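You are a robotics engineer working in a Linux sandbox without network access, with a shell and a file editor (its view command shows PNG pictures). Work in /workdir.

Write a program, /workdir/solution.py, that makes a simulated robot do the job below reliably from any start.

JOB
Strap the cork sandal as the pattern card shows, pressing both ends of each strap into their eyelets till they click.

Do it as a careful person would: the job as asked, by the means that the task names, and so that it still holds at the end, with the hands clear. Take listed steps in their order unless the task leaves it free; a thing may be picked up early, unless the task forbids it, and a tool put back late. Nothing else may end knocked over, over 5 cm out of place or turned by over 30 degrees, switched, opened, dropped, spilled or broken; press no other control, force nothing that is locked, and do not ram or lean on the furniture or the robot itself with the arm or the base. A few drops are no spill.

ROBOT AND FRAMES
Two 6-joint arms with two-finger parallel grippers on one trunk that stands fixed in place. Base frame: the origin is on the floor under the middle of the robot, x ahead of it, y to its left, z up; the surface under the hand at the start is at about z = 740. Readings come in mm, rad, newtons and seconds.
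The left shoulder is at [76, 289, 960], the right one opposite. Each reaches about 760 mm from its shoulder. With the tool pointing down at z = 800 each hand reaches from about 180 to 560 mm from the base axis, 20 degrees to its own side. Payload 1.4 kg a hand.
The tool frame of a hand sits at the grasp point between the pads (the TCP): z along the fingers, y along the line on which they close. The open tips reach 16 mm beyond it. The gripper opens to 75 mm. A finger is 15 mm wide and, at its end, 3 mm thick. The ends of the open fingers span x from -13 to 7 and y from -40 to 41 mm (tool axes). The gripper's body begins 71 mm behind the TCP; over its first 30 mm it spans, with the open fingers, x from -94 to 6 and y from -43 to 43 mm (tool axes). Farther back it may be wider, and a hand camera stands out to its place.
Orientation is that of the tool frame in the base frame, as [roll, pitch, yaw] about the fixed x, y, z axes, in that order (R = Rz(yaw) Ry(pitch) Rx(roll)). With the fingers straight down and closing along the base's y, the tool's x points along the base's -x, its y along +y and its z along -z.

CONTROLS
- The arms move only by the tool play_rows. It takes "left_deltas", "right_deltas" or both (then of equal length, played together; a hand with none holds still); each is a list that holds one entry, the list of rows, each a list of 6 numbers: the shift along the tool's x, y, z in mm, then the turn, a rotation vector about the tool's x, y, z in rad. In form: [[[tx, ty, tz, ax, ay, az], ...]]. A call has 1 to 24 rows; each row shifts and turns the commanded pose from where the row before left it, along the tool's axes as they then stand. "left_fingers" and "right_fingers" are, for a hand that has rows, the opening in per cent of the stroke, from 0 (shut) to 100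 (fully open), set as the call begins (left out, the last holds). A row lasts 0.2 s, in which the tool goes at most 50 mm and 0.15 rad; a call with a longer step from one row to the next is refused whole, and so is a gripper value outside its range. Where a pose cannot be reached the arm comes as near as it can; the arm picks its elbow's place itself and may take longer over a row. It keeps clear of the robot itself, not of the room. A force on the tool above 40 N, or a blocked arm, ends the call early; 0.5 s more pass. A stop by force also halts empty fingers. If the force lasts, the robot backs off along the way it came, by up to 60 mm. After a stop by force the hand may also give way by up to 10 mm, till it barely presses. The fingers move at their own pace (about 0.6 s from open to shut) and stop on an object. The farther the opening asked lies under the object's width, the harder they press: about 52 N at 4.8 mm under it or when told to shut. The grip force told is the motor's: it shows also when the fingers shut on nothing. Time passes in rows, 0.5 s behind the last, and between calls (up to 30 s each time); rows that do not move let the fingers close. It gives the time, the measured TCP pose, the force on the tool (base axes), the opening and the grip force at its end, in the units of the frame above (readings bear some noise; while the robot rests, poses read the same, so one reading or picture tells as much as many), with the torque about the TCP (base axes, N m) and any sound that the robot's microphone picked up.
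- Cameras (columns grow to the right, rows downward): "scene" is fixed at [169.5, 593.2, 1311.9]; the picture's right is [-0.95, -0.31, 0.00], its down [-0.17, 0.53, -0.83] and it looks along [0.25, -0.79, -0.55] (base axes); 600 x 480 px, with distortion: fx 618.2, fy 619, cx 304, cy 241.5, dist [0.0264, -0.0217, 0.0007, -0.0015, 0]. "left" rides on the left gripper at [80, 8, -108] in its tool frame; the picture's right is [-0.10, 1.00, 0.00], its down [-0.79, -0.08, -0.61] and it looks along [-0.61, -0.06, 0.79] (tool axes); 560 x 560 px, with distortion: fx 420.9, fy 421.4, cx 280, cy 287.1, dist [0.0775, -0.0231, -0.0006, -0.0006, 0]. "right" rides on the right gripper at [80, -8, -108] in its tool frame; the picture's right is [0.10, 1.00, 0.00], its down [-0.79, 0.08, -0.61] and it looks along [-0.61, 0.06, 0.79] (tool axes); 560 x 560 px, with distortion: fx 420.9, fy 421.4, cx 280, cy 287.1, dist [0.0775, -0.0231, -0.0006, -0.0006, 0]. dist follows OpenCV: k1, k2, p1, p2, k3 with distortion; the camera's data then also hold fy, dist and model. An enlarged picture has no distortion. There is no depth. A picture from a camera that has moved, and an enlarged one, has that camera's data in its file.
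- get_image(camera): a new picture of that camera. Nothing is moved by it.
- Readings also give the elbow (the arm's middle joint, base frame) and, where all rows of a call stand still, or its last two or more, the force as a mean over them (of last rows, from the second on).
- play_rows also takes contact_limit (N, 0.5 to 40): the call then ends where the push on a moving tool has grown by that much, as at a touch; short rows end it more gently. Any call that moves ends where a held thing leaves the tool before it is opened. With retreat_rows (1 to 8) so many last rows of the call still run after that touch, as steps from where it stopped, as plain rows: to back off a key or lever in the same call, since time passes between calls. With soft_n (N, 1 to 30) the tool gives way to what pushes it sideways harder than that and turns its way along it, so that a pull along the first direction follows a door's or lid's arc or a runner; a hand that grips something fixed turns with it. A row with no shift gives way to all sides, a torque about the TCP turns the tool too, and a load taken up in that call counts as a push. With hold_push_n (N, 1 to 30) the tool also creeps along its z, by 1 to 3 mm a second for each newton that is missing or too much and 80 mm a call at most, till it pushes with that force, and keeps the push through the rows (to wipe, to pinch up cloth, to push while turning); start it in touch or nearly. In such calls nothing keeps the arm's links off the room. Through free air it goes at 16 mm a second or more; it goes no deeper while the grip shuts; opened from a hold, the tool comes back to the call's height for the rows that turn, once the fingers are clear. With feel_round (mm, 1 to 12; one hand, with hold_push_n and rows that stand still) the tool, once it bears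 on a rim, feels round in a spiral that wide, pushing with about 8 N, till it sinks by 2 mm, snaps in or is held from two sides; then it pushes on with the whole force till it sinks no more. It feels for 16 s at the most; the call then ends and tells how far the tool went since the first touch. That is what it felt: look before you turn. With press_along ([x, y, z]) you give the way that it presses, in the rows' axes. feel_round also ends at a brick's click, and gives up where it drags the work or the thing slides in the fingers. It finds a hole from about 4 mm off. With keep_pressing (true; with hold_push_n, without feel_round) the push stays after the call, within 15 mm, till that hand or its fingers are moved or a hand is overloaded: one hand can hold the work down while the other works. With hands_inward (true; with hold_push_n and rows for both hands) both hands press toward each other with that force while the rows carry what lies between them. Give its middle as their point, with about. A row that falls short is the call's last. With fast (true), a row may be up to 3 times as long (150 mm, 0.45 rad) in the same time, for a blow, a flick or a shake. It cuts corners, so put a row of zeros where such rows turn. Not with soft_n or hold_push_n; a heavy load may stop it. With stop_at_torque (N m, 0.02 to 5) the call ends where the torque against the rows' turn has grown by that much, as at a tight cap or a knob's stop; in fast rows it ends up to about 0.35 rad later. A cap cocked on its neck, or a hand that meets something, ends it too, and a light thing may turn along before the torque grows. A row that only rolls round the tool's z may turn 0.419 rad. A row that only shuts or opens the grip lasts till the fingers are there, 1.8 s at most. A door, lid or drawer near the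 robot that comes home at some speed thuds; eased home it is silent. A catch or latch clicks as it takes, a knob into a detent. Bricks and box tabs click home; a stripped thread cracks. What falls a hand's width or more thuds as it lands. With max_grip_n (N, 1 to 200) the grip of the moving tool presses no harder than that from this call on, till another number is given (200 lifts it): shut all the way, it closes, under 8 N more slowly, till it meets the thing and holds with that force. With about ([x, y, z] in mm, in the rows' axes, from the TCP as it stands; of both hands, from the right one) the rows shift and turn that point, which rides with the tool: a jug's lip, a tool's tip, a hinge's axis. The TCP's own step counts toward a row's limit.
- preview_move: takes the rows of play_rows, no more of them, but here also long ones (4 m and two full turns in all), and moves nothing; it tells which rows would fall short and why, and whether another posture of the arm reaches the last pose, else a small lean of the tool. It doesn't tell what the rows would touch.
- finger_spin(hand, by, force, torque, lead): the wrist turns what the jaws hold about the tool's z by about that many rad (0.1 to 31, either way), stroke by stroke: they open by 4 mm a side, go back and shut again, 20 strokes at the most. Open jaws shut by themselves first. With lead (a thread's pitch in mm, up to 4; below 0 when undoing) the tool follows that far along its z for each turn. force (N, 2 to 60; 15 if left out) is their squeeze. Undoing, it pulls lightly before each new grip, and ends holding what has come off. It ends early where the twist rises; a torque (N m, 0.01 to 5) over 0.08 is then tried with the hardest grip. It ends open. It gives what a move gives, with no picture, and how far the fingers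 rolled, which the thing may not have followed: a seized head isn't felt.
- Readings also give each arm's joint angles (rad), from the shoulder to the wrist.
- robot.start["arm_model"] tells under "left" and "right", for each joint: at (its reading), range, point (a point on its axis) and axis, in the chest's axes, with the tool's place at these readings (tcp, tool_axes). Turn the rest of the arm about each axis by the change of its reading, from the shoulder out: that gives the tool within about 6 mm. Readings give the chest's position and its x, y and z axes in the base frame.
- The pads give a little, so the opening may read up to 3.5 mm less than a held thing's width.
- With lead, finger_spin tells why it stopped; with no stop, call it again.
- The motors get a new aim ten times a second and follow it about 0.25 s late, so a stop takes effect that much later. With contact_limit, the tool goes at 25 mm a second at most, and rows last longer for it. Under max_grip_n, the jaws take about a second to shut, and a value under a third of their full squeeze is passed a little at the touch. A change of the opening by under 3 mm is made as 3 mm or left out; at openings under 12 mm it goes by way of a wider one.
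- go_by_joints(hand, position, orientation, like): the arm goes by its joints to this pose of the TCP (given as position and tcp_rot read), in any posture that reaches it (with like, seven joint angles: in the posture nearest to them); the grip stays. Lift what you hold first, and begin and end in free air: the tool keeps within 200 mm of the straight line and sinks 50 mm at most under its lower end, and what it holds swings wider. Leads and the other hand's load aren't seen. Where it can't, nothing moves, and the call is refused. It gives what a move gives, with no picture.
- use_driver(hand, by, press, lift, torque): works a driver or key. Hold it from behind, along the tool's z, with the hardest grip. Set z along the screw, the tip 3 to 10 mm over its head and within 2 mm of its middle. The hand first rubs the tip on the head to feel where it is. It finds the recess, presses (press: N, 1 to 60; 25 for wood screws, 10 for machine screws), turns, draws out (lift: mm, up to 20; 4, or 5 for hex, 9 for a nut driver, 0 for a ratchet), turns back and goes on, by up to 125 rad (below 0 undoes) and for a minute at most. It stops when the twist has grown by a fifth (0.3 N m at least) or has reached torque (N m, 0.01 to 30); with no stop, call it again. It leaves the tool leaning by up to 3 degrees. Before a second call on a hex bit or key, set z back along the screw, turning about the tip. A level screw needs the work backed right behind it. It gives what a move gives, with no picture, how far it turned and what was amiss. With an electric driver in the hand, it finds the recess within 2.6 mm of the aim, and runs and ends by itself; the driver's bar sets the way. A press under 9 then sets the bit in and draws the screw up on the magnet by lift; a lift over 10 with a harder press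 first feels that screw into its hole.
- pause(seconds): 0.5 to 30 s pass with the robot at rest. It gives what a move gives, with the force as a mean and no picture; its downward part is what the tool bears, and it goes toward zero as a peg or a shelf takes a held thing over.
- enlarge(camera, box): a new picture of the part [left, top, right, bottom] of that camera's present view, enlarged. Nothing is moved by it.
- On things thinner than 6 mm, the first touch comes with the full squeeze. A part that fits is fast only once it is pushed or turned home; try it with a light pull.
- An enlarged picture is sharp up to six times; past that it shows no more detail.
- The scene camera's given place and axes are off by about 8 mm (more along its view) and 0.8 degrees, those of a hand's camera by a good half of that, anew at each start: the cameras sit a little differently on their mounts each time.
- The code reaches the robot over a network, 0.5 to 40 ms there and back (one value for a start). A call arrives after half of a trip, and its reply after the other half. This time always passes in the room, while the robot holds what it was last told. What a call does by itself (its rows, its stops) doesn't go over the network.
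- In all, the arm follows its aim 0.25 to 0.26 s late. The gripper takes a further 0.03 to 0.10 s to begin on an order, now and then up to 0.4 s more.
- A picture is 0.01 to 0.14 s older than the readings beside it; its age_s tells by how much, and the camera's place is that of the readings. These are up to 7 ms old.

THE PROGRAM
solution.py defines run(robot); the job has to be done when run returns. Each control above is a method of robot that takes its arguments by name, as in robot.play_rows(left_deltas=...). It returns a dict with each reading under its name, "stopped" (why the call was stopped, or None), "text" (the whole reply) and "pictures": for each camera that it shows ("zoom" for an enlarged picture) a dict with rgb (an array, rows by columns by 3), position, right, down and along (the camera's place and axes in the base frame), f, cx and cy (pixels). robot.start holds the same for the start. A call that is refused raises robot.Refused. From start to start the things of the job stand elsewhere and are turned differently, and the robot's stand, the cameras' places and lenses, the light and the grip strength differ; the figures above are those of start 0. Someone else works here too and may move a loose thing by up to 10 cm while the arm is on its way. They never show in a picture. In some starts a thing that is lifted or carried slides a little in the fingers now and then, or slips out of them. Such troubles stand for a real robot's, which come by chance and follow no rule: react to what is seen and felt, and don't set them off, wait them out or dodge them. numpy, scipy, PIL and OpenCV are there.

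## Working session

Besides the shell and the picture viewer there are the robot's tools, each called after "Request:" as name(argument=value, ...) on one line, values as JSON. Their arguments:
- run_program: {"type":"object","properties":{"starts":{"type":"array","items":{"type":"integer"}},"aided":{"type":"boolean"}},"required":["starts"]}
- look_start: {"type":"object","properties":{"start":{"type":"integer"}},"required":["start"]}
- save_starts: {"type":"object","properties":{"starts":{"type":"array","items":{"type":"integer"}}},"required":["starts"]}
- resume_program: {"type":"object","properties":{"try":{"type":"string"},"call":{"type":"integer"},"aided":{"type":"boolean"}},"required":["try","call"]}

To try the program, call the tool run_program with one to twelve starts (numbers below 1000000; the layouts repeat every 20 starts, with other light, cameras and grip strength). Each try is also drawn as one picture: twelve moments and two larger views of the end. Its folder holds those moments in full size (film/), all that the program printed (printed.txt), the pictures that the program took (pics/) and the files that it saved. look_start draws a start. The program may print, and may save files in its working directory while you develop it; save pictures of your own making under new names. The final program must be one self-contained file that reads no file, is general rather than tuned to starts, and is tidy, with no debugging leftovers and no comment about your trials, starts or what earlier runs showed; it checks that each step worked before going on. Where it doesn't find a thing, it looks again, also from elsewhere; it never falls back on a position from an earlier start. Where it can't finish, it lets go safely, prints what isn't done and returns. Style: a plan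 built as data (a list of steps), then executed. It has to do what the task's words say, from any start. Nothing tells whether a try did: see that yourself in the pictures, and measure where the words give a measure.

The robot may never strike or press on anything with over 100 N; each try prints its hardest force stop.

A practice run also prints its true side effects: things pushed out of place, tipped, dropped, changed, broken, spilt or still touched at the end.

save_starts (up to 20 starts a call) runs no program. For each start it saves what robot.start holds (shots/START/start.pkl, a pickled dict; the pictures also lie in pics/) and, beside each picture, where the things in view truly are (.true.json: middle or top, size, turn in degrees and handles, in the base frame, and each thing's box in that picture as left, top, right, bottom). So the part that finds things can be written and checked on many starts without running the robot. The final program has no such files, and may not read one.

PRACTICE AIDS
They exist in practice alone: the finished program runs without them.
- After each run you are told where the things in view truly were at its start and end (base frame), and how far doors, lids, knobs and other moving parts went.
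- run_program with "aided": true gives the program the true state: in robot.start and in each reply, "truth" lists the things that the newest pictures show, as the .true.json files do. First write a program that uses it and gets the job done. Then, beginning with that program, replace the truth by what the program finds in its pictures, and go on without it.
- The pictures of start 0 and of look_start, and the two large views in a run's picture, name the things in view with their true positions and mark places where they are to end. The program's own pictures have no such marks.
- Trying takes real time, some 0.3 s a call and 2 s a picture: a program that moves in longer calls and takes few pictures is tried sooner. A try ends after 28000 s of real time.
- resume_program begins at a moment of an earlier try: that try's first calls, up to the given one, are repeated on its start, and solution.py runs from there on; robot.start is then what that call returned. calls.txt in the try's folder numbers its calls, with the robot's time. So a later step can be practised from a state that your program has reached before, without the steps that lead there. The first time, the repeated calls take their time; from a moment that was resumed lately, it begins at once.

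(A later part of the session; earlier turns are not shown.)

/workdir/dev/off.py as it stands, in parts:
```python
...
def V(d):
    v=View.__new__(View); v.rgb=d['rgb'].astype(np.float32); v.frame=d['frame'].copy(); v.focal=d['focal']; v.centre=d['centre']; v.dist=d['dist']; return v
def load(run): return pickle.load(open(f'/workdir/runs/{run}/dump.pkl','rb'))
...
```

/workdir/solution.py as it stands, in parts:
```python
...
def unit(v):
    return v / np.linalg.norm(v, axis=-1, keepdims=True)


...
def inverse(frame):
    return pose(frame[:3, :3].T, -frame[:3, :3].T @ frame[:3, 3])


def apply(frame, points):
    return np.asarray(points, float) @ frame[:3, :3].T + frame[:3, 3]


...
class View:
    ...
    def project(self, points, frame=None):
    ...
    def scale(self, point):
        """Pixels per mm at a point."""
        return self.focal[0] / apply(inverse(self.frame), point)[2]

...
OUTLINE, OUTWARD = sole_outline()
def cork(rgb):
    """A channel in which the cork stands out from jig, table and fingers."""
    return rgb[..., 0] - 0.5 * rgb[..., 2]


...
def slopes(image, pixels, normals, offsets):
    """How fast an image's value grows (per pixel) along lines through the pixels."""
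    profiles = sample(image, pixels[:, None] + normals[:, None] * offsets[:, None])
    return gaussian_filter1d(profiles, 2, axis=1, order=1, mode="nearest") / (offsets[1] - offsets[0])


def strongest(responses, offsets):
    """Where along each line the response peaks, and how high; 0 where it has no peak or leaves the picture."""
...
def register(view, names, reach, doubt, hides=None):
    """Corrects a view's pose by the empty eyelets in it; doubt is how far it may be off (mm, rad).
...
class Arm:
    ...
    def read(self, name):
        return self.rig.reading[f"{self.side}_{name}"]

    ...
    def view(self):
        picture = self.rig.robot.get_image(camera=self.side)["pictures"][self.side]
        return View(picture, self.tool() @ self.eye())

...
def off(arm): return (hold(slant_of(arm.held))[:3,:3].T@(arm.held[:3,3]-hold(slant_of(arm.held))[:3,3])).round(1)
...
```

```bash
cd /workdir/dev/src && cat f_take.py
```

```text
# ------------------------------------------------------------------------------------------ taking an end

PAD_POINT = np.array([3.3, 0.0, 12.3])    # where a held barrel's axis crosses the pads, in tool axes
PAD_SETBACK = 8.0                         # and how far behind the end's middle that is
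LYING = TABLE + 6


def hold(slant):
    """An end's pose in the tool's frame, with the pin turned from the fingers by the slant, away from the camera."""
    rotation = turn([0, -np.radians(slant), 0])
    return pose(rotation, PAD_POINT + PAD_SETBACK * rotation[:, 2])


def slant_of(held):
    return np.degrees(np.arctan2(-held[0, 2], held[2, 2]))


def upright(held, heading, place):
    """The tool pose with this heading that holds an end pin down, with its middle at a place."""
    roll = np.degrees(np.arcsin(held[1, 2]))
    rotation = facing(heading, 0, roll) @ turn([0, np.radians(slant_of(held)), 0])
    return placing(rotation, held[:3, 3], place)


def tool_heading(tool):
    return heading_of(np.cross(tool[:3, 1], UP))


def easy_heading(arm, held):
    """The heading that keeps a hand with an upright end on its own side of the sole."""
    return arm.sign * (75 if slant_of(held) > 0 else -50)


def unease(arm, *tools):
    """A cost that grows as poses come near the limits of the arm."""
    margin = min(arm.margin(tool) for tool in tools)
    return 300 * max(0.3 - margin, 0) + 1000 * (margin < 0.04)


def refit(views, guess, doubt, swing):
    """Fits a loose end anew; its axis may turn by about swing (rad), but one that lies on the table stays level."""
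    lying = guess[2, 3] < LYING + 5

    def prior(end, _):
        return np.r_[(end[:3, 3] - guess[:3, 3]) / 4, (end[:3, 2] - guess[:3, 2]) / swing,
                     lying * end[2, 2] / 0.02, lying * (end[2, 3] - LYING) / 2]

    end, _, lengths = fit_end(views, guess, [doubt * np.eye(6, 2)] * len(views), prior, reaches=(4, 2.5, 1.5, 0.9))
    return pointing(end[:3, 2] * [1, 1, not lying], end[:3, 3]), min(lengths)


def find_ends(views, places):
    """The loose ends that all the views show near some places."""
    ends = []
    for place in places:
        if min(np.linalg.norm(place - eyelet - HOME * UP) for eyelet in EYELETS.values()) > 10:
            end, score = search_end(views, place, place[2] < LYING + 5)
            if score > 0.35:
                end, length = refit(views, end, 1.0, 0.2)
                if length > 24:
                    ray = end[:3, 3] - views[0].frame[:3, 3]
                    ends.append(shifted(end, ray * (LYING - end[2, 3]) / ray[2]) if place[2] < LYING + 5 else end)
    return ends


def table_spots(view):
    """Where the brass patches that a view shows beside the jig would be if they were ends that lie on the table."""
    eye, spots, places = view.frame[:3, 3], brass_spots(view), []
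    for ray in view.rays(spots) if len(spots) else []:
        passes = eye + np.outer(np.array([LYING, 16]) - eye[2], ray / min(ray[2], -0.5))
        if ray[2] < -0.5 and box_gap(passes[:, :2], *JIG[0, :, :2]).min() > 0:
            places.append(passes[0])
    return places


def survey(arm, target, directions, distance):
    """Looks at a target in two directions. Gives the views and the places near it where both show brass."""
    views, seen = [], []
    arm.fingers(STROKE, 1)
    for direction in directions:
        seen.append(look_from(arm, target, direction, distance, seen))
        views.append(sight_sole(arm))
    return views, [place for place in crossings(*views) if LYING - 8 < place[2] < target[2] + 100]


def backed_off(tool, distance=40):
    return tool @ pose(position=[0, 0, -distance])


def approach(end, held, distance):
    """The tool pose at a distance before a grasp: over an end that lies on the table, else back along the fingers."""
    tool = end @ inverse(held)
    return shifted(tool, (distance + 0.5) * UP) if end[2, 3] < LYING + 4 else backed_off(tool, distance)


def grasps(arm, end, slant):
    """The ways in which a hand can take an end, as (cost, the end, its pose in the tool's frame)."""
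    ways = []
    for spin, aside in itertools.product(range(0, 360, 6), (0, -3, 3) if end[2, 3] < 0 else (0,)):
        held = shifted(hold(slant), [0, aside, 0]) @ pose(turn(np.radians(spin) * UP))
        tools = end @ inverse(held), approach(end, held, 40)
        clear = min(clearance(tool, OPENING, max(145, end[0, 3] + 25)) for tool in tools)
        if clear > 0 and unease(arm, *tools) < 1000:
            veer = abs((tool_heading(tools[0]) - easy_heading(arm, held) + 180) % 360 - 180)
            ways.append((unease(arm, *tools) + crowding(arm, tools) + 15 * max(3 - clear, 0) + 3 * abs(aside)
                         + veer / 2 + 70 * abs(tools[0][2, 1]), end, held))
    return ways


def grip(arm, ways):
    """Comes up to a loose end by the best of some ways, looks again as it does, and takes it by the barrel."""
    arm.fingers(OPENING, 1)
    for _, end, held in sorted(ways, key=lambda way: way[0])[:12]:
        beyond = shifted(approach(end, held, -3), 8 * unit(arm.rig.other(arm).tool()[:3, 3] - end[:3, 3]))
        stops = route(arm, approach(end, held, 40), [beyond])
        if stops:
            break
    else:
        raise Trouble("no end of the strap is within reach")
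    follow(arm, stops)
    for distance, within in (14, 2), (4, 1.2):
        close = arm.zoom(end[:3, 3], 18 + distance)
        fitted, length = refit([close], shifted(end, misplacement(close, end, distance - 2)), 0.01, 0.08)
        if length < 20:
            raise Trouble("the strap's end is no longer where it was seen")
        end = pose(turn(np.cross(end[:3, 2], fitted[:3, 2])) @ end[:3, :3], fitted[:3, 3])
        arm.move(approach(end, held, distance), step=6, within=within)
    arm.move(approach(end, held, 0), step=2, tries=1)
    arm.fingers(0, 6)
    if not arm.on_barrel():
        raise Trouble("the fingers missed the barrel")
    held = inverse(arm.tool()) @ end
    arm.held = pose(hold(slant_of(held))[:3, :3], held[:3, 3] * [1, 0, 1])


def release(arm):
    """Opens the fingers and draws them back."""
    arm.held = None
    arm.fingers(OPENING)
    if arm.tool()[2, 3] < 200:
        arm.move(backed_off(arm.tool(), 50), step=10, within=10)


def lay_down(arm):
    """Lays a strap that hangs from a hand on the table beside the jig."""
    held = hold(-40) if arm.held is None else arm.held
    tools = [upright(held, easy_heading(arm, held) + veer, np.array([x, arm.sign * y, TABLE + 25]))
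             for x, y, veer in itertools.product((0, -40, 40), (230, 200, 170), (0, -20, 20))]
    tool = min(tools, key=lambda tool: unease(arm, tool, shifted(tool, 150 * UP)))
    arm.move(shifted(arm.tool(), max(150 - arm.tool()[2, 3], 0) * UP), step=15, tries=1)
    travel(arm, shifted(tool, 150 * UP), step=20, tries=1)
    arm.move(tool, step=15)
    release(arm)
    retire(arm)


def own_eyelet(arm, colour):
    """A strap's eyelet on the side of an arm."""
    return next(name for name in EYELETS if COLOUR[name] == colour and name[1] == arm.side[0].upper())


def plugged(rig, colour):
    return sum(COLOUR[name] == colour for name in rig.filled)


def lying_grasps(arm, colour):
    """Searches the table on a hand's side for a strap."""
    ways = []
    arm.fingers(STROKE, 1)
    for x, y in (70, 140), (70, 220), (-80, 170), (0, 100), (0, 290), (140, 180):
        look_from(arm, np.array([x, y * arm.sign, TABLE]), -UP, 300)
        view = sight_sole(arm)
        ends = [end for end in find_ends([view], table_spots(view)) if strap_colour([view], end) == colour]
        ways += [way for end in ends for way in grasps(arm, end, 45)]
        if any(way[0] < 150 for way in ways):
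            break
    return ways


def stray_grasps(arm, colour):
    """Searches on and round the sole for a loose end of a strap, however it lies or hangs."""
    x, y, _ = EYELETS[own_eyelet(arm, colour)]
    for target in (x, 2.5 * y, 0), (x - 70, y, 0), (x + 50, 0, 0), (x, -3 * y, 0):
        views, places = survey(arm, np.array(target), [slanting(-arm.sign * angle, 50) for angle in (25, 75)], 260)
        ways = [way for end in find_ends(views, places) if strap_colour(views, end) == colour
                for slant in (-40, -20, 0, 20, 45) for way in grasps(arm, end, slant)]
        if ways:
            return ways
    return []


def fetch(arms, colour, searches):
    """The first hand that finds a loose end of a strap within its reach takes it."""
    for search, arm in itertools.product(searches, arms):
        if ways := search(arm, colour):
            grip(arm, ways)
            return arm
        retire(arm)
    raise Trouble("no loose end of it was found within reach")


def pick_up(rig, colour):
    """Takes an end of a strap from the table, with the hand on whose side it lies."""
    first = next(names[0] for strap, *names in PATTERN if strap == colour)
    arm = fetch(sorted(rig.arms, key=lambda hand: own_eyelet(hand, colour) != first), colour,
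                [lying_grasps, stray_grasps])
    arm.move(shifted(arm.tool(), 150 * UP), tries=1, step=20)


def present(arm, colour):
    """Turns the held end pin down where the other hand can best take the free one; gives that end's likely pose."""
    taker, ways, drop = arm.rig.other(arm), [], STRAP_DROP[colour]
    for x, y, height, veer in itertools.product((-90, -60, -30, 0, 30), (20, 50, 80), (55, 75), (-20, -10, 0, 10)):
        heading = easy_heading(arm, arm.held) + arm.sign * veer
        place = np.array([x, arm.sign * y, height + drop])
        tool = upright(arm.held, heading, place)
        free = pointing(slanting(heading + 180, 50 + 0.32 * drop), place - 96 * level(heading) - drop * UP)
        cost = unease(arm, tool) + abs(veer) / 2 + abs(x + 30) / 5 + abs(y - 50) / 5 + abs(height - 75) / 2
        cost += 3 * max(55 - np.linalg.norm(arm.rig.cords() - free[:3, 3], axis=1).min(initial=99), 0)
        ways.append((cost, heading, tool, free))
    ways = [(cost + min([way[0] for way in grasps(taker, free, -40)], default=1000), heading, tool, free)
            for cost, heading, tool, free in sorted(ways, key=lambda way: way[0])[:25]]
    _, heading, tool, free = min(ways, key=lambda way: way[0])
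    aside = [tool[0, 3], arm.sign * 130, max(tool[2, 3], 150)]
    stops = [stop for stop in (pose(facing(heading, tilt), aside) for tilt in range(-30, 31, 5)) if arm.margin(stop) > 0.08]
    for stop in stops[:1] + stops[-1:] + [tool]:
        travel(arm, stop, step=25, tries=1)
    return free


def take_over(rig, colour):
    """Takes the end that hangs from the other hand or, if it was lost later, from its eyelet."""
    if plugged(rig, colour):
        arm = fetch(sorted(rig.arms, key=lambda hand: own_eyelet(hand, colour) in rig.filled), colour, [stray_grasps])
        arm.move(shifted(arm.tool(), (40 - arm.end()[2, 3]) * UP), tries=1, step=12, allowed=25)
        return
    holder, = rig.holders()
    if slant_of(holder.held) < 30:
        lay_down(holder)
        raise Trouble("it had to be laid down for a new grasp")
    arm, free = rig.other(holder), present(holder, colour)[:3, 3]
    views, places = survey(arm, free, [slanting(-arm.sign * angle, 22) for angle in (25, 55)], 240)
    places = [place for place in places
              if np.linalg.norm(place - free) < 50 < np.linalg.norm(place - holder.end()[:3, 3])]
    grip(arm, [(cost + extra, end, held) for found in find_ends(views, places) for slant, extra in ((-40, 0), (-46, 30))
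               for cost, end, held in grasps(arm, found, slant)])
```

```bash
cd /workdir/dev/src && cat g_press.py h_run.py dbg.py x4.py
```

```text
# ------------------------------------------------------------------------------------- pressing an end in

STIFFNESS = np.array([300, 260, 200, 12, 12, 12.0])    # of the joints, in N m for each rad
GIVE = np.array([0, 0, 0, 0.01, 0.016, 0])             # what they give that the motors don't read, in rad for each N m
ENTERED = 2.2                                          # a pin that is this deep is surely in its hole
SEATED = 10.3                                          # and one that is this deep is home


def over(arm, heading, name, height, shift=(0, 0, 0)):
    """The tool pose that holds the pin upright with its tip at a height over an eyelet."""
    return upright(arm.held, heading, EYELETS[name] + shift + (height + PIN_TIP[2]) * UP)


def tip_offset(arm, name):
    """Where the held pin's tip is, seen from the middle of an eyelet."""
    return apply(arm.end(), PIN_TIP) - EYELETS[name]


def entered(arm, name):
    offset = tip_offset(arm, name)
    return offset[2] < -ENTERED and np.linalg.norm(offset[:2]) < 6


def stance(arm, name):
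    """The heading with which a hand best presses its end into an eyelet."""
    def cost(heading):
        home = over(arm, heading, name, HOME - PIN_TIP[2])
        tools = home, shifted(home, 25 * UP), backed_off(home)
        return (unease(arm, *tools) + crowding(arm, tools, rest_pose(arm.rig.other(arm)))
                + 0.5 * abs(heading - easy_heading(arm, arm.held)))

    return min(range(-120, 121, 3), key=cost)


def escort_pose(arm, name, lead, avoid=()):
    """Where a hand keeps its end while the other, from the pose lead, presses into an eyelet.

    There the cord is slack, the eyelet is in sight (in no direction to avoid), and the way to its partner is free.
    """
    eyelet, ways = EYELETS[name], []
    sights = eyelet + np.outer([0, 12, 25], UP)
    for bearing, distance, height in itertools.product(range(-50, 51, 10), (0.4, 0.45), (0.22, 0.28)):
        place = eyelet + STRAP_LENGTH[COLOUR[name]] * (height * UP - distance * level(tool_heading(lead) + bearing))
        path = np.linspace(place, EYELETS[PARTNER[name]] + 30 * UP, 12)
        hindrance = 8 * max(15 - cord_gap(arm.rig, np.vstack([path, path - 13 * UP])), 0) + abs(bearing) / 3
        for veer in range(-63, 64, 7):
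            tool = upright(arm.held, easy_heading(arm, arm.held) + veer, place)
            eye = tool @ arm.eye()
            rays, direction = apply(inverse(eye), sights), eyelet - eye[:3, 3]
            if (np.abs(rays[:, :2]) < 0.54 * rays[:, 2:]).all() and arm.margin(tool) > 0.05:
                lines = np.linspace(sights, eye[:3, 3], 40)[6:32].reshape(-1, 3)
                sight = min(hand_gap(apply(inverse(tool), lines), arm.gap()).min(), cord_gap(arm.rig, lines) + 5,
                            end_gap(apply(inverse(tool @ arm.held), lines)).min())
                aside = abs((heading_of(direction) - tool_heading(lead) + 90) % 180 - 90)
                wrap = degrees_between(level(tool_heading(tool)), (eyelet - place) * [1, 1, 0])
                ways.append((unease(arm, tool) + crowding(arm, [tool], lead) + 15 * max(14 - sight, 0) + hindrance
                             + max(45 - aside, 0) / 2 + 3 * max(wrap - 50, 0) + sameness(direction, avoid), tool))
    if not ways:
        raise Trouble(f"the {arm.side} hand has no place beside eyelet {name}")
    return min(ways, key=lambda way: way[0])[1]


def watch(arm, name, heading, avoid=()):
    """Takes the other hand to where its camera has the arm's eyelet in sight."""
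    other = arm.rig.other(arm)
    if other.held is None:
        other.fingers(STROKE, 1)
        look_from(other, EYELETS[name], slanting(heading - other.sign * 70, 30), 260, avoid)
    else:
        carry(arm.rig, {other: escort_pose(other, name, over(arm, heading, name, 0), avoid)})


def measure_end(views, guess, doubt, hands, ends, names):
    """Fits a held end to the pictures of its own hand and of the other, and both pictures to the eyelets in them.

    The end may sit by doubt (mm) elsewhere in its hand. The hands (each a tool pose and an opening) and other ends
    may be in the way. Gives what fit_end gives, and the number of eyelets in each view.
    """
    def carried(frame, index):
        return views[index].frame @ inverse(given[index]) @ frame

    def capped(view, point):
        return view.apart(point, apply(carried(guess, 0), -PIN_TIP)) < 4

    def unclear(view, points):
        eye = view.frame[:3, 3]
        lines = sight_lines(points, eye)
        fingers = np.min([hand_gap(apply(inverse(carried(tool, index)), lines), gap)
                          for index, (tool, gap) in enumerate(hands)], axis=(0, -1))
        behind = eye + (points - eye) * eye[2] / (eye[2] - points[:, 2:])
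        rings = np.linalg.norm(behind[:, None] - list(EYELETS.values()), axis=-1).min(axis=1)
        metal = view.apart(points, [apply(end, [0, 0, z]) for end in ends for z in (-9, -3, 3, 8)])
        return (fingers < 1) | (rings < RING + 1) | (metal < 7.5) | (points[:, 2] < 1) | (view is own and from_behind)

    def prior(end, frames):
        expected, back = frames[0] @ inverse(given[0]) @ guess, apply(end, -PIN_TIP)
        off_cap = [] if cap is None else (own.project(back, frames[0]) - own.project(cap)) / own.scale(cap) / 0.15
        return np.r_[(end[:3, 3] - expected[:3, 3]) / doubt, (end[:3, 2] - expected[:3, 2]) / 0.02, off_cap]

    own, given = views[0], [view.frame for view in views]
    counts, leeways = zip(*(register(view, names, 5, (2.5, 0.008), capped) for view in views))
    start = carried(guess, 0)
    from_behind = degrees_between(start[:3, 3] - own.frame[:3, 3], start[:3, 2]) < 35
    cap = find_cap(own, apply(start, -PIN_TIP), 3.5) if from_behind else None
    return *fit_end(views, start, leeways, prior, unclear, reaches=(3.5, 2, 1.2, 0.8)), counts


def sight_end(arm, name, heading, doubt):
    """Learns from the pictures of both hands where a held end is; the other hand moves until it sees it well."""
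    rig, other, seen = arm.rig, arm.rig.other(arm), []
    for _ in range(4):
        if seen:
            watch(arm, name, heading, seen)
        middle = (arm.end()[:3, 3] + EYELETS[name]) / 2
        views = [arm.zoom(middle, 65), other.zoom(middle, 30)]
        given = [view.frame for view in views]
        ends = [pointing(-UP, EYELETS[filled] + HOME * UP) for filled in rig.filled]
        ends += [hand.end() for hand in rig.holders() if hand is other]
        hands = [(hand.tool(), hand.gap()) for hand in (arm, other)]
        end, frames, lengths, counts = measure_end(views, arm.end(), doubt, hands, ends, rig.empty_eyelets())
        if lengths[1] > 18 and counts[1]:
            for hand, frame, before in zip((arm, other), frames, given):
                hand.correct(apply(frame @ inverse(before), end[:3, 3]) - end[:3, 3])
            arm.held = inverse(arm.tool()) @ end
            return
        seen.append(EYELETS[name] - views[1].frame[:3, 3])
    raise Trouble(f"the end over eyelet {name} was not seen well")


def steer(arm, target, within):
    """Brings the pin's tip to where it is in the target pose, as closely as the sticking joints allow."""
    tip = apply(arm.held, PIN_TIP)
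    for _ in range(5):
        arm.move(target, step=8, tries=1)
        if np.linalg.norm((apply(arm.tool(), tip) - apply(target, tip)) * [1, 1, 0.4]) < within:
            return


def peck(arm, name, heading):
    """Comes down on an eyelet in a zigzag, aiming a little short: the tip slides ahead when it touches."""
    ahead = -np.sign(slant_of(arm.held)) * level(heading)
    for _ in range(3):
        steer(arm, over(arm, heading, name, 3, -0.7 * ahead), 0.6)
        sight_end(arm, name, heading, 1)
        miss = tip_offset(arm, name) + 0.7 * ahead
        if np.linalg.norm(miss[:2]) < 0.9:
            break
    swings = np.array([0, 0, 0, 0, 1, -1, 1, -1, 1, -1, 0])[:, None] * 1.5 * np.cross(UP, ahead)
    shifts = swings - np.linspace(0, 1, len(swings))[:, None] * (miss + 4 * UP)
    postures = [arm.solve(shifted(arm.tool(), shift)) for shift in shifts]
    arm.rig.play({arm: np.vstack([rows_along(arm.chain, a, b, 1) for a, b in zip(postures, postures[1:])])})


def press(arm, name, heading):
    """Pushes straight down with a growing force, till the pin has snapped or proves to miss. Gives its depth."""
    rig, snaps, after = arm.rig, arm.rig.snaps, 0
    axes = arm.chain.forward(arm.solve(over(arm, heading, name, tip_offset(arm, name)[2])))[0][:3, :3]
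    command, force = arm.joints(), np.array(arm.read("force"))
    for push in np.r_[4:27:1.5, [27] * 2]:
        jacobian, lack = arm.chain.jacobian(arm.joints()), push * UP - force
        bend = jacobian @ (GIVE * jacobian[2] * push)
        step = np.r_[-0.4 * lack[:2], -np.clip(0.6 * lack[2], 0, 3), 0, 0, 0]
        righting = np.r_[0, 0, 0, 0.5 * rotvec(turn(-bend[3:]) @ axes @ arm.read_pose()[:3, :3].T)]
        goal = command + jacobian.T @ step / STIFFNESS + np.linalg.solve(jacobian, righting)
        rig.play({arm: np.vstack([rows_along(arm.chain, command, goal, 1), np.zeros((3, 6))])})
        command, force = goal, np.array(arm.read("mean force"))
        after += rig.snaps > snaps
        offset = tip_offset(arm, name) + 1000 * bend[:3] * force[2] / push
        missed, astray = push > 11 and offset[2] > -ENTERED, np.linalg.norm(offset * [2.5, 2.5, 1]) > 25
        if after > 2 and push > 15 or missed or astray:
            break
    for share in (0.5, 1):
        goal = command + share * (arm.joints() - command)
        rig.play({arm: rows_along(arm.chain, command, goal, 3)})
        command = goal
    if astray and not after:
        raise Trouble("the end gave way in the fingers")
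    return -tip_offset(arm, name)[2]


def shift_grip(arm):
    """Takes an end that stands in its eyelet higher up, so that the fingers no longer meet the sole."""
    end, arm.held = arm.end(), None
    arm.fingers(OPENING)
    arm.move(shifted(arm.tool(), 2.5 * UP), within=1, tries=5)
    arm.fingers(0, 6)
    arm.held = inverse(arm.tool()) @ end


def plug(arm, name, heading):
    """Presses the held end into an eyelet and lets go. A pin that has entered stays in: it would lift the sole."""
    rig, snaps, shifts = arm.rig, arm.rig.snaps, 0
    if not entered(arm, name):
        sight_end(arm, name, heading, 2.5)
    depth = -tip_offset(arm, name)[2]
    for _ in range(10):
        if depth < ENTERED:
            if depth > -3:
                arm.move(shifted(arm.tool(), 6 * UP), tries=1)
            peck(arm, name, heading)
        elif depth > 6 and shifts < 2:
            shift_grip(arm)
            shifts += 1
        depth = press(arm, name, heading)
        if rig.snaps > snaps:
            break
    else:
        raise Trouble(f"it did not snap into eyelet {name}")
    try:
        if depth < SEATED and shifts < 2:
            shift_grip(arm)
            press(arm, name, heading)
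    finally:
        rig.filled.add(name)
        release(arm)


def press_first(rig, colour):
    """Both hands carry the strap down to the sole, and the one that picked it up presses its end in."""
    arm = max(rig.arms, key=lambda hand: slant_of(hand.held))
    other, name = rig.other(arm), own_eyelet(arm, colour)
    heading = stance(arm, name)
    if not entered(arm, name):
        targets = {arm: over(arm, heading, name, 10, 20 * level(heading)),
                   other: escort_pose(other, name, over(arm, heading, name, 0))}
        rise = {arm: 20 + rig.cords()[:, 2].max(initial=20), other: rig.cords()[:, 2].max(initial=20)}
        carry(rig, {hand: shifted(targets[hand], rise[hand] * UP) for hand in rig.arms})
        carry(rig, targets)
    plug(arm, name, heading)
    retire(arm)


def press_last(rig, colour):
    """Presses the other end in while the free hand watches."""
    arm, = rig.holders()
    name, = [name for name in rig.empty_eyelets() if COLOUR[name] == colour]
    heading = stance(arm, name)
    if not entered(arm, name):
        carry(rig, {arm: over(arm, heading, name, 22)})
        arm.move(over(arm, heading, name, 10), step=12)
        watch(arm, name, heading)
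    plug(arm, name, heading)
    retire(rig.other(arm))
    retire(arm)


# ---------------------------------------------------------------------------------------------- the plan

Step = collections.namedtuple("Step", "title action arguments goal")


def secured(rig, colour):
    """How many ends of the strap that is being worked on are in an eyelet or in a hand."""
    return plugged(rig, colour) + len(rig.holders())


def strap_steps(colour):
    return [Step(f"pick up the {colour} strap", pick_up, [colour], lambda rig: secured(rig, colour) >= 1),
            Step(f"take the {colour} strap's other end", take_over, [colour], lambda rig: secured(rig, colour) >= 2),
            Step(f"press the {colour} strap's first end in", press_first, [colour],
                 lambda rig: plugged(rig, colour) >= 1),
            Step(f"press the {colour} strap's other end in", press_last, [colour],
                 lambda rig: plugged(rig, colour) == 2)]


PLAN = [Step("find the sole", locate_sole, [], lambda rig: rig.located),
        Step("calibrate the left hand", calibrate, ["left"], lambda rig: rig.arm("left").calibrated),
        Step("calibrate the right hand", calibrate, ["right"], lambda rig: rig.arm("right").calibrated),
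        *(step for colour, *_ in PATTERN for step in strap_steps(colour))]
TRIES = 5


def regroup(rig):
    """Takes the hands that hold no end out of the way."""
    for arm in rig.arms:
        if arm.held is None and rig.located:
            release(arm)
            retire(arm)


def let_go(rig):
    """Sets down whatever the hands hold and takes them away."""
    for arm in sorted(rig.holders(), key=lambda hand: slant_of(hand.held)):
        if len(rig.holders()) == 1 and len(rig.filled) % 2 == 0:
            lay_down(arm)
        else:
            release(arm)
    regroup(rig)


def attempt(title, action, rig, *arguments):
    """Runs an action, and says so if it does not work."""
    try:
        action(rig, *arguments)
        return True
    except (Trouble, rig.robot.Refused) as trouble:
        print(f"Could not {title}: {trouble}")
        return False


def run(robot):
    rig, failures = Rig(robot), collections.Counter()
    while steps := [step for step in PLAN if not step.goal(rig)]:
        step = steps[0]
        if not attempt(step.title, step.action, rig, *step.arguments):
            failures[step.title] += 1
            if failures[step.title] == TRIES:
                attempt("let go", let_go, rig)
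                print("Not done:", ", ".join(f"eyelet {name} ({COLOUR[name]})" for name in rig.empty_eyelets()))
                return
            attempt("clear the hands", regroup, rig)
    print("All straps are in.")


# ---- development wrapper
import pickle, time, traceback
np.set_printoptions(precision=2, suppress=True, linewidth=200)
LOG = []; DUMP = []
class Spy:
    def __init__(s, robot):
        s.r = robot; s.start = robot.start; s.Refused = robot.Refused; s.n = 0; s.truth = robot.start.get('truth'); LOG.append(('start', {}, robot.start))
    def __getattr__(s, name):
        def call(**k):
            o = getattr(s.r, name)(**k); s.n += 1; LOG.append((name, k, o))
            if name in ('get_image', 'enlarge'): s.truth = o.get('truth')
            x = [l for l in o['text'].split('\n') if not l.startswith(('left', 'right', 'chest', 't:', 'truth', 'stops so'))]
            if x and x != ['heard: snap'] and name == 'play_rows': print('   [%d]' % s.n, x)
            return o
        return call
SPY = [None]
def plain(v):
    if isinstance(v, View): return dict(view=True, rgb=v.rgb.astype(np.uint8), frame=v.frame.copy(), focal=v.focal, centre=v.centre, dist=v.dist)
    if isinstance(v, (list, tuple)): return [plain(x) for x in v]
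    if isinstance(v, Arm): return v.side
    if isinstance(v, Rig) or callable(v): return None
    if type(v).__name__ == 'End': return dict(end=True, **v.__dict__)
    return v.copy() if isinstance(v, np.ndarray) else v
def dumped(name):
    f = globals()[name]
    def g(*a, **k):
        rec = dict(name=name, args=plain(a), kw={x:plain(y) for x,y in k.items()}, n=SPY[0].n, truth=SPY[0].truth); DUMP.append(rec)
        r = f(*a, **k); rec['out'] = plain(r); return r
    globals()[name] = g
def finish():
    slim = [(n, k, {a: b for a, b in o.items() if a != 'pictures' or n == 'start'}) for n, k, o in LOG]
    pickle.dump(slim, open('log.pkl', 'wb')); pickle.dump(DUMP, open('dump.pkl', 'wb'))
def STATE(rig):
    DUMP.append(dict(name='state',n=SPY[0].n,filled=set(rig.filled),arms={a.side:dict(base=a.base,errors=a.errors.copy(),mount=a.mount,held=a.held,sole_sights=list(a.sole_sights)) for a in rig.arms}))
for n in ('find_ends','refit','measure_end'): dumped(n)
def tru(rig,colour=''):
    B=[np.array(t['centre']) for _,_,o in LOG for t in (o.get('truth') or []) if t['name']=='cork sandal sole']
    return [(np.array(t['centre'])-B[0]-[0,0,12],t.get('tilt')) for t in rig.robot.truth or [] if t['name'].endswith(colour+' strap end')] if B else []
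RIG=[None]
_measure=measure_end
def measure_end(views,guess,*a):
    o=_measure(views,guess,*a); e=o[0]; T=sorted(tru(RIG[0]),key=lambda t:np.linalg.norm(t[0]-e[:3,3]))[:1]
    name=min(EYELETS,key=lambda k:np.linalg.norm(EYELETS[k]-e[:3,3])); tip=lambda e:(apply(e,PIN_TIP)-EYELETS[name]).round(1)
    print(' ',SPY[0].n,name,'pred',tip(guess),'tip',tip(e),np.degrees(e[:2,2]).round(),np.array(o[2]).round(),np.array(o[3]),*[((t[0]-EYELETS[name]-13*UP).round(1).tolist(),t[1]) for t in T]); return o
_press=press
def press(arm,name,h):
    a=tip_offset(arm,name); n=SPY[0].n; s=arm.rig.snaps; d=_press(arm,name,h)
    print(' ',SPY[0].n,'press',arm.rig.snaps>s,SPY[0].n-n,a.round(1),tip_offset(arm,name).round(1),'depth %.1f'%d); return d
def off(arm): return (hold(slant_of(arm.held))[:3,:3].T@(arm.held[:3,3]-hold(slant_of(arm.held))[:3,3])).round(1)
def wrap(step):
    def act(rig,*a):
        RIG[0]=rig
        try: step.action(rig,*a)
        finally:
            STATE(rig); print(SPY[0].n,step.title,[(h.side,h.gap(),off(h).tolist()) for h in rig.holders()],'t',rig.reading['t'],round(time.process_time()))
    return step._replace(action=act)
PLAN=[wrap(s) for s in PLAN]
_run=run
def run(robot):
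    SPY[0]=Spy(robot)
    try: _run(SPY[0])
    except Exception: traceback.print_exc()
    finish()
```

```bash
cd /workdir && cat dev/t34.py dev/off.py dev/t41.py; grep -n "4L\|press\|Could" runs/032_start47/printed.txt | sed -n '/4L/,$p' | head -40
```

```text
exec(open('/workdir/dev/off.py').read())
run=sys.argv[1]; lo,hi=int(sys.argv[2]),int(sys.argv[3]); h=sys.argv[4]
L=log(run); P=lambda o,h:pose(Rotation.from_euler('xyz',o[h+'_tcp_rot']).as_matrix(),o[h+'_position'])
cmd=P(L[0][2],h); ref=None
for i,(n,k,o) in enumerate(L):
    if n!='play_rows': continue
    for r in k.get(h+'_deltas',[[]])[0]: cmd=cmd@twist(np.array(r))
    if lo<=i<=hi and h+'_deltas' in k:
        T=P(o,h); ref=T if ref is None else ref
        print(i,T[:3,3]-ref[:3,3],np.degrees(rotvec(T[:3,:3]@ref[:3,:3].T)),'cmd',cmd[:3,3]-T[:3,3],np.degrees(rotvec(cmd[:3,:3]@T[:3,:3].T)),'F',np.array(o.get(h+'_mean force',o[h+'_force'])),np.array(o[h+'_torque']),o[h+'_grip_width'],'snap' if 'snap' in o['text'] else '')
import pickle,sys,glob,json,time
exec(open('/workdir/dev/core.py').read())
np.set_printoptions(precision=2,suppress=True,linewidth=200)
def V(d):
    v=View.__new__(View); v.rgb=d['rgb'].astype(np.float32); v.frame=d['frame'].copy(); v.focal=d['focal']; v.centre=d['centre']; v.dist=d['dist']; return v
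def load(run): return pickle.load(open(f'/workdir/runs/{run}/dump.pkl','rb'))
def log(run): return pickle.load(open(f'/workdir/runs/{run}/log.pkl','rb'))
def sheet(ims,cols=4,size=400,out='/workdir/view/m.png'):
    rows=(len(ims)+cols-1)//cols; W=np.zeros((rows*size,cols*size,3),np.uint8)
    for i,im in enumerate(ims):
        im=np.clip(im,0,255).astype(np.uint8)
        if im.ndim==2: im=np.dstack([im]*3)
        k=size/max(im.shape[:2]); im=cv2.resize(im,None,fx=k,fy=k,interpolation=cv2.INTER_AREA if k<1 else cv2.INTER_LINEAR)[:size,:size]
        W[i//cols*size:i//cols*size+im.shape[0],i%cols*size:i%cols*size+im.shape[1]]=im
    cv2.imwrite(out,W[...,::-1])
def dots(im,px,col=(0,255,255),r=1):
    for p in np.reshape(px,(-1,2)):
        if np.isfinite(p).all(): cv2.circle(im,tuple(int(x) for x in np.rint(np.clip(p,-5000,5000)*16)),int(r*16),col,-1,cv2.LINE_AA,4)
    return im
def label(im,t,col=(255,0,255)): cv2.putText(im,t,(5,22),0,0.7,col,2); return im
def crop(v,p,r,size=400,img=None):
    c=v.project(p); s=v.scale(p); k=size/(2*r*s); M=np.array([[k,0,size/2-k*c[0]],[0,k,size/2-k*c[1]]])
    im=cv2.warpAffine(v.rgb if img is None else img,M,(size,size),flags=cv2.INTER_CUBIC); im=np.clip(im,0,255).astype(np.uint8)
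    if im.ndim==2: im=np.dstack([im]*3)
    return im,(lambda px:(px-c)*k+size/2)
def overlay(v,end,r=18,img=None,gain=1):
    im,f=crop(v,end[:3,3],r,img=img); im=np.clip(im*float(gain),0,255).astype(np.uint8); return dots(im,f(v.project(apply(end,silhouette(v,end)[0]))),r=1)
def truths(d,run,colour=''):
    s=[t for _,_,o in log(run) for t in (o.get('truth') or []) if t['name']=='cork sandal sole'][0]; c=np.array(s['centre'])+[0,0,12]
    return [(t['name'][:5],np.array(t['centre'])-c,t.get('yaw'),t.get('tilt')) for t in d['truth'] if t['name'].endswith(colour+' strap end')]
def scatter(x,y,cols,title='',size=500):
    im=np.full((size,size,3),255,np.uint8); x=np.array(x,float); y=np.array(y,float); lo=np.array([x.min(),y.min()]); hi=np.array([x.max(),y.max()])
    P=lambda a,b:(int(40+(a-lo[0])/(hi[0]-lo[0]+1e-9)*(size-55)),int(size-30-(b-lo[1])/(hi[1]-lo[1]+1e-9)*(size-55)))
    for t in np.linspace(0,1,6):
        a,b=lo+t*(hi-lo); cv2.line(im,P(a,lo[1]),P(a,hi[1]),(220,220,220)); cv2.line(im,P(lo[0],b),P(hi[0],b),(220,220,220))
        cv2.putText(im,'%.3g'%a,(P(a,0)[0]-15,size-10),0,0.4,(0,0,0)); cv2.putText(im,'%.3g'%b,(0,P(0,b)[1]),0,0.4,(0,0,0))
    for a,b,c in zip(x,y,cols): cv2.circle(im,P(a,b),2,tuple(int(v) for v in c),-1)
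    cv2.putText(im,title,(50,15),0,0.5,(0,0,0)); return im
exec(open('/workdir/dev/off.py').read())
ims=[]
for a in sys.argv[1:]:
    run,ns=a.split(':'); D=load(run)
    for n in ns.split(','):
        d=[d for d in D if d['name']=='measure_end' and d['n']==int(n)][0]
        for v in d['args'][0]:
            v=V(v); im=np.clip(v.rgb*(220/np.percentile(v.rgb,95)),0,255).astype(np.uint8)
            for k in d['args'][-1]: dots(im,v.project(EYELETS[k]+[(6.5*np.cos(a),6.5*np.sin(a),.5) for a in np.arange(12)*np.pi/6]),r=1.5)
            dots(im,v.project(OUTLINE),(255,0,255),r=1.5)
            ims.append(label(im,n+' %s'%[int(c) for c in d['out'][2]]))
sheet(ims,4,400)
51:  633 4L pred [ 5.7 19.3 11.9] tip [ 5.3 20.4 11.3] [-1. -1.] [ 0. 33.] [2 1] ([3.9, 18.1, 12.0], 0)
52:  636 4L pred [0.2 0.2 2.7] tip [-0.2  2.2  1.6] [-1. -1.] [ 0. 22.] [1 2] ([-0.1, -0.9, 3.0], 1)
53:  641 4L pred [0.3 0.5 2.9] tip [-0.6  3.5  1.9] [ 2. -0.] [ 0. 29.] [0 2] ([-0.1, -2.9, 4.0], 3)
54:  646 4L pred [-0.3  0.8  3.6] tip [-0.3 -0.3  3.4] [ 0. -0.] [ 0. 30.] [1 2] ([-0.1, -5.9, 5.0], 2)
55:  655 press False 8 [ 0.   0.2 -2.1] [-2.2 -0.6 -2.3] depth 2.3
56:  663 press False 8 [-2.2 -0.6 -2.3] [-1.8 -1.2 -2.2] depth 2.2
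57:  671 4L pred [0.8 0.6 3.1] tip [0.1 0.3 3.2] [ 0. -0.] [ 0. 31.] [0 2] ([0.9, -5.9, 5.0], 2)
58:  680 press False 8 [-1.5 -0.  -2.3] [-5.4  0.4 -2. ] depth 2.0
59:  685 4L pred [0.4 0.8 2.5] tip [1.1 3.  2.2] [0. 0.] [ 0. 26.] [0 2] ([1.9, -4.9, 5.0], 3)
60:  688 4L pred [-0.1  0.8  2.6] tip [0.1 1.2 2.5] [-0. -0.] [ 0. 27.] [0 2] ([0.9, -6.9, 5.0], 2)
61:  697 press False 8 [ 0.   0.9 -2.8] [-1.6 -1.  -2.7] depth 2.7
62:  705 press False 8 [-1.6 -1.  -2.7] [-1.5 -0.9 -2.9] depth 2.9
63:  713 press False 8 [-1.5 -0.9 -2.9] [-2.7 -1.4 -2.6] depth 2.6
64:  721 press False 8 [-2.7 -1.4 -2.6] [-2.8 -2.1 -2.8] depth 2.8
65:  730 press False 9 [-2.8 -2.1 -2.8] [-2.5 -2.  -3.1] depth 3.1
66:  738 press False 8 [-2.5 -2.  -3.1] [-2.6 -2.6 -3.8] depth 3.8
67:  746 press False 8 [-2.6 -2.6 -3.8] [-1.7 -2.  -3.4] depth 3.4
68:746 press the black strap's first end in [('left', 10.6, [-6.8, 2.0, -0.1]), ('right', 10.6, [1.5, 0.0, 1.0])] t 851.1 92
69:Could not press the black strap's first end in: it did not snap into eyelet 4L
70:  754 press False 8 [-1.7 -2.  -3.4] [-2.9 -1.5 -4.1] depth 4.1
71:  763 press False 9 [-2.9 -1.5 -4.1] [-3.8 -1.9 -3.9] depth 3.9
72:  771 press False 8 [-3.8 -1.9 -3.9] [-4.8 -1.9 -3.9] depth 3.9
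73:  779 press False 8 [-4.8 -1.9 -3.9] [-5.2 -2.1 -4.3] depth 4.3
74:  787 press False 8 [-5.2 -2.1 -4.3] [-4.6 -0.6 -4.2] depth 4.2
75:  795 press False 8 [-4.6 -0.6 -4.2] [-6.2 -1.1 -4.3] depth 4.3
76:  803 press False 8 [-6.2 -1.1 -4.3] [-6.7 -0.5 -4.4] depth 4.4
77:  811 press False 8 [-6.7 -0.5 -4.4] [-6.7 -0.8 -4. ] depth 4.0
78:  819 press False 8 [-6.7 -0.8 -4. ] [-7.4 -0.7 -4.5] depth 4.5
79:  827 press False 8 [-7.4 -0.7 -4.5] [-8.5 -1.9 -4.2] depth 4.2
80:827 press the black strap's first end in [('left', 10.6, [-6.8, 2.0, -0.1]), ('right', 10.6, [1.5, 0.0, 1.0])] t 956.6 93
81:Could not press the black strap's first end in: it did not snap into eyelet 4L
82:  831 4L pred [ 7.3 19.5 11.6] tip [ 7.1 14.  13.5] [-1.  1.] [ 0. 30.] [1 1] ([5.9, 10.1, 14.0], 3)
83:  835 4L pred [-0.   0.8  3.2] tip [0.3 4.1 1.2] [-1. -1.] [ 0. 19.] [1 2] ([-0.1, -1.9, 4.0], 2)
84:  839 4L pred [0.2 0.9 2.8] tip [-0.9  2.5  1.1] [-2. -1.] [ 0. 14.] [1 2] ([-1.1, -4.9, 5.0], 4)
85:  843 4L pred [0.  0.8 2.8] tip [1.6 3.3 2.2] [ 0. -1.] [ 0. 22.] [1 2] ([-1.1, -4.9, 5.0], 4)
86:  849 4L pred [0.1 0.7 3.1] tip [0.3 2.7 2.4] [-1. -1.] [ 0. 22.] [1 2] ([-3.1, -7.9, 6.0], 4)
87:  862 press False 12 [-1.4  2.5 -3.4] [-1.2  1.3 -3.2] depth 3.2
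88:  872 press False 10 [-1.2  1.3 -3.2] [-0.4  1.2 -3.4] depth 3.4
89:  880 press False 8 [-0.4  1.2 -3.4] [-2.5 -0.3 -4.1] depth 4.1
90:  892 press False 12 [-2.5 -0.3 -4.1] [-2.2 -0.5 -4.5] depth 4.5
```

```bash
cd /workdir && cp -r dev/src dev/src_bak3 && cp solution.py dev/sol_032.py && cat > dev/t50.py <<'E'
exec(open('/workdir/dev/off.py').read())
def sole_edge(view, frame, reach, blur):
    image = cv2.GaussianBlur(cork(view.rgb), (0, 0), blur)
    pixels = view.project(OUTLINE, frame)
    normal = unit(np.roll(pixels, -1, axis=0) - np.roll(pixels, 1, axis=0)) @ [[0, 1], [-1, 0]]
    normal *= np.sign(np.sum(normal * (view.project(OUTLINE + OUTWARD, frame) - pixels), axis=1))[:, None]
    offsets = np.linspace(-reach, reach, 61)
    place, strength = strongest(-slopes(image, pixels, normal, offsets), offsets)
    return place,strength,normal,pixels
R=[]
for s in (41,43,44,46,47,52):
    run='032_start%d'%s
    for d in load(run):
        if d['name']!='measure_end': continue
        for i,v in enumerate(d['args'][0]):
            v=V(v); c,_=register(v,d['args'][-1],5,(2.5,0.008))
            if c<3: continue
            sc=v.scale(d['args'][1][:3,3]*[1,1,0])
            place,st,nor,px=sole_edge(v,v.frame,2*sc,0.25*sc)
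            scs=v.focal[0]/apply(inverse(v.frame),OUTLINE)[:,2]
            for k in np.flatnonzero(st>0): R.append((s,i,k,place[k]/scs[k],st[k]*sc,sc,np.dot(OUTWARD[k],unit(v.frame[:3,3]-OUTLINE[k]))))
R=np.array(R); pickle.dump(R,open('/tmp/R.pkl','wb'))
for i in (0,1):
    r=R[R[:,1]==i]; print(i,len(r),'scale',np.percentile(r[:,5],[5,50,95]),'strength',np.percentile(r[:,4],[5,25,50,75,95]))
    for lo,hi in ((0,10),(10,20),(20,30),(30,50),(50,80),(80,999)):
        q=r[(r[:,4]>=lo)&(r[:,4]<hi)]
        if len(q): print('  ',lo,len(q),np.percentile(q[:,3],[5,25,50,75,95]))
r=R[(R[:,1]==0)&(R[:,4]>30)]
print([ (k,round(np.median(r[r[:,2]==k,3]),1)) for k in range(0,150,2) if (r[:,2]==k).sum()>4])
E
python3 dev/t50.py | sed 's/np.float64//g'
```

```text
0 3190 scale [4.09 4.16 4.4 ] strength [ 1.3  20.87 31.65 53.92 85.57]
   0 417 [-1.87 -1.23 -0.03  0.99  1.84]
   10 348 [-1.71 -0.37  0.07  0.28  1.75]
   20 701 [-0.52 -0.2   0.03  0.27  1.72]
   30 823 [-0.55 -0.31 -0.12  0.08  0.39]
   50 668 [-0.5  -0.31 -0.18  0.05  0.33]
   80 233 [-0.41 -0.25 -0.12  0.09  0.49]Traceback (most recent call last):
  File "/workdir/dev/t50.py", line 24, in <module>
    r=R[R[:,1]==i]; print(i,len(r),'scale',np.percentile(r[:,5],[5,50,95]),'strength',np.percentile(r[:,4],[5,25,50,75,95]))
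                                           ~~~~~~~~~~~~~^^^^^^^^^^^^^^^^^^
    return _quantile_unchecked(
        a, q, axis, out, overwrite_input, method, keepdims, weights)
    return _ureduce(a,
                    func=_quantile_ureduce_func,
    ...<5 lines>...
                    overwrite_input=overwrite_input,
                    method=method)
    r = func(a, **kwargs)
    result = _quantile(arr,
                       quantiles=q,
    ...<2 lines>...
                       out=out,
                       weights=wgt)
    slices_having_nans = np.isnan(arr[-1, ...])
                                  ~~~^^^^^^^^^
IndexError: index -1 is out of bounds for axis 0 with size 0
```

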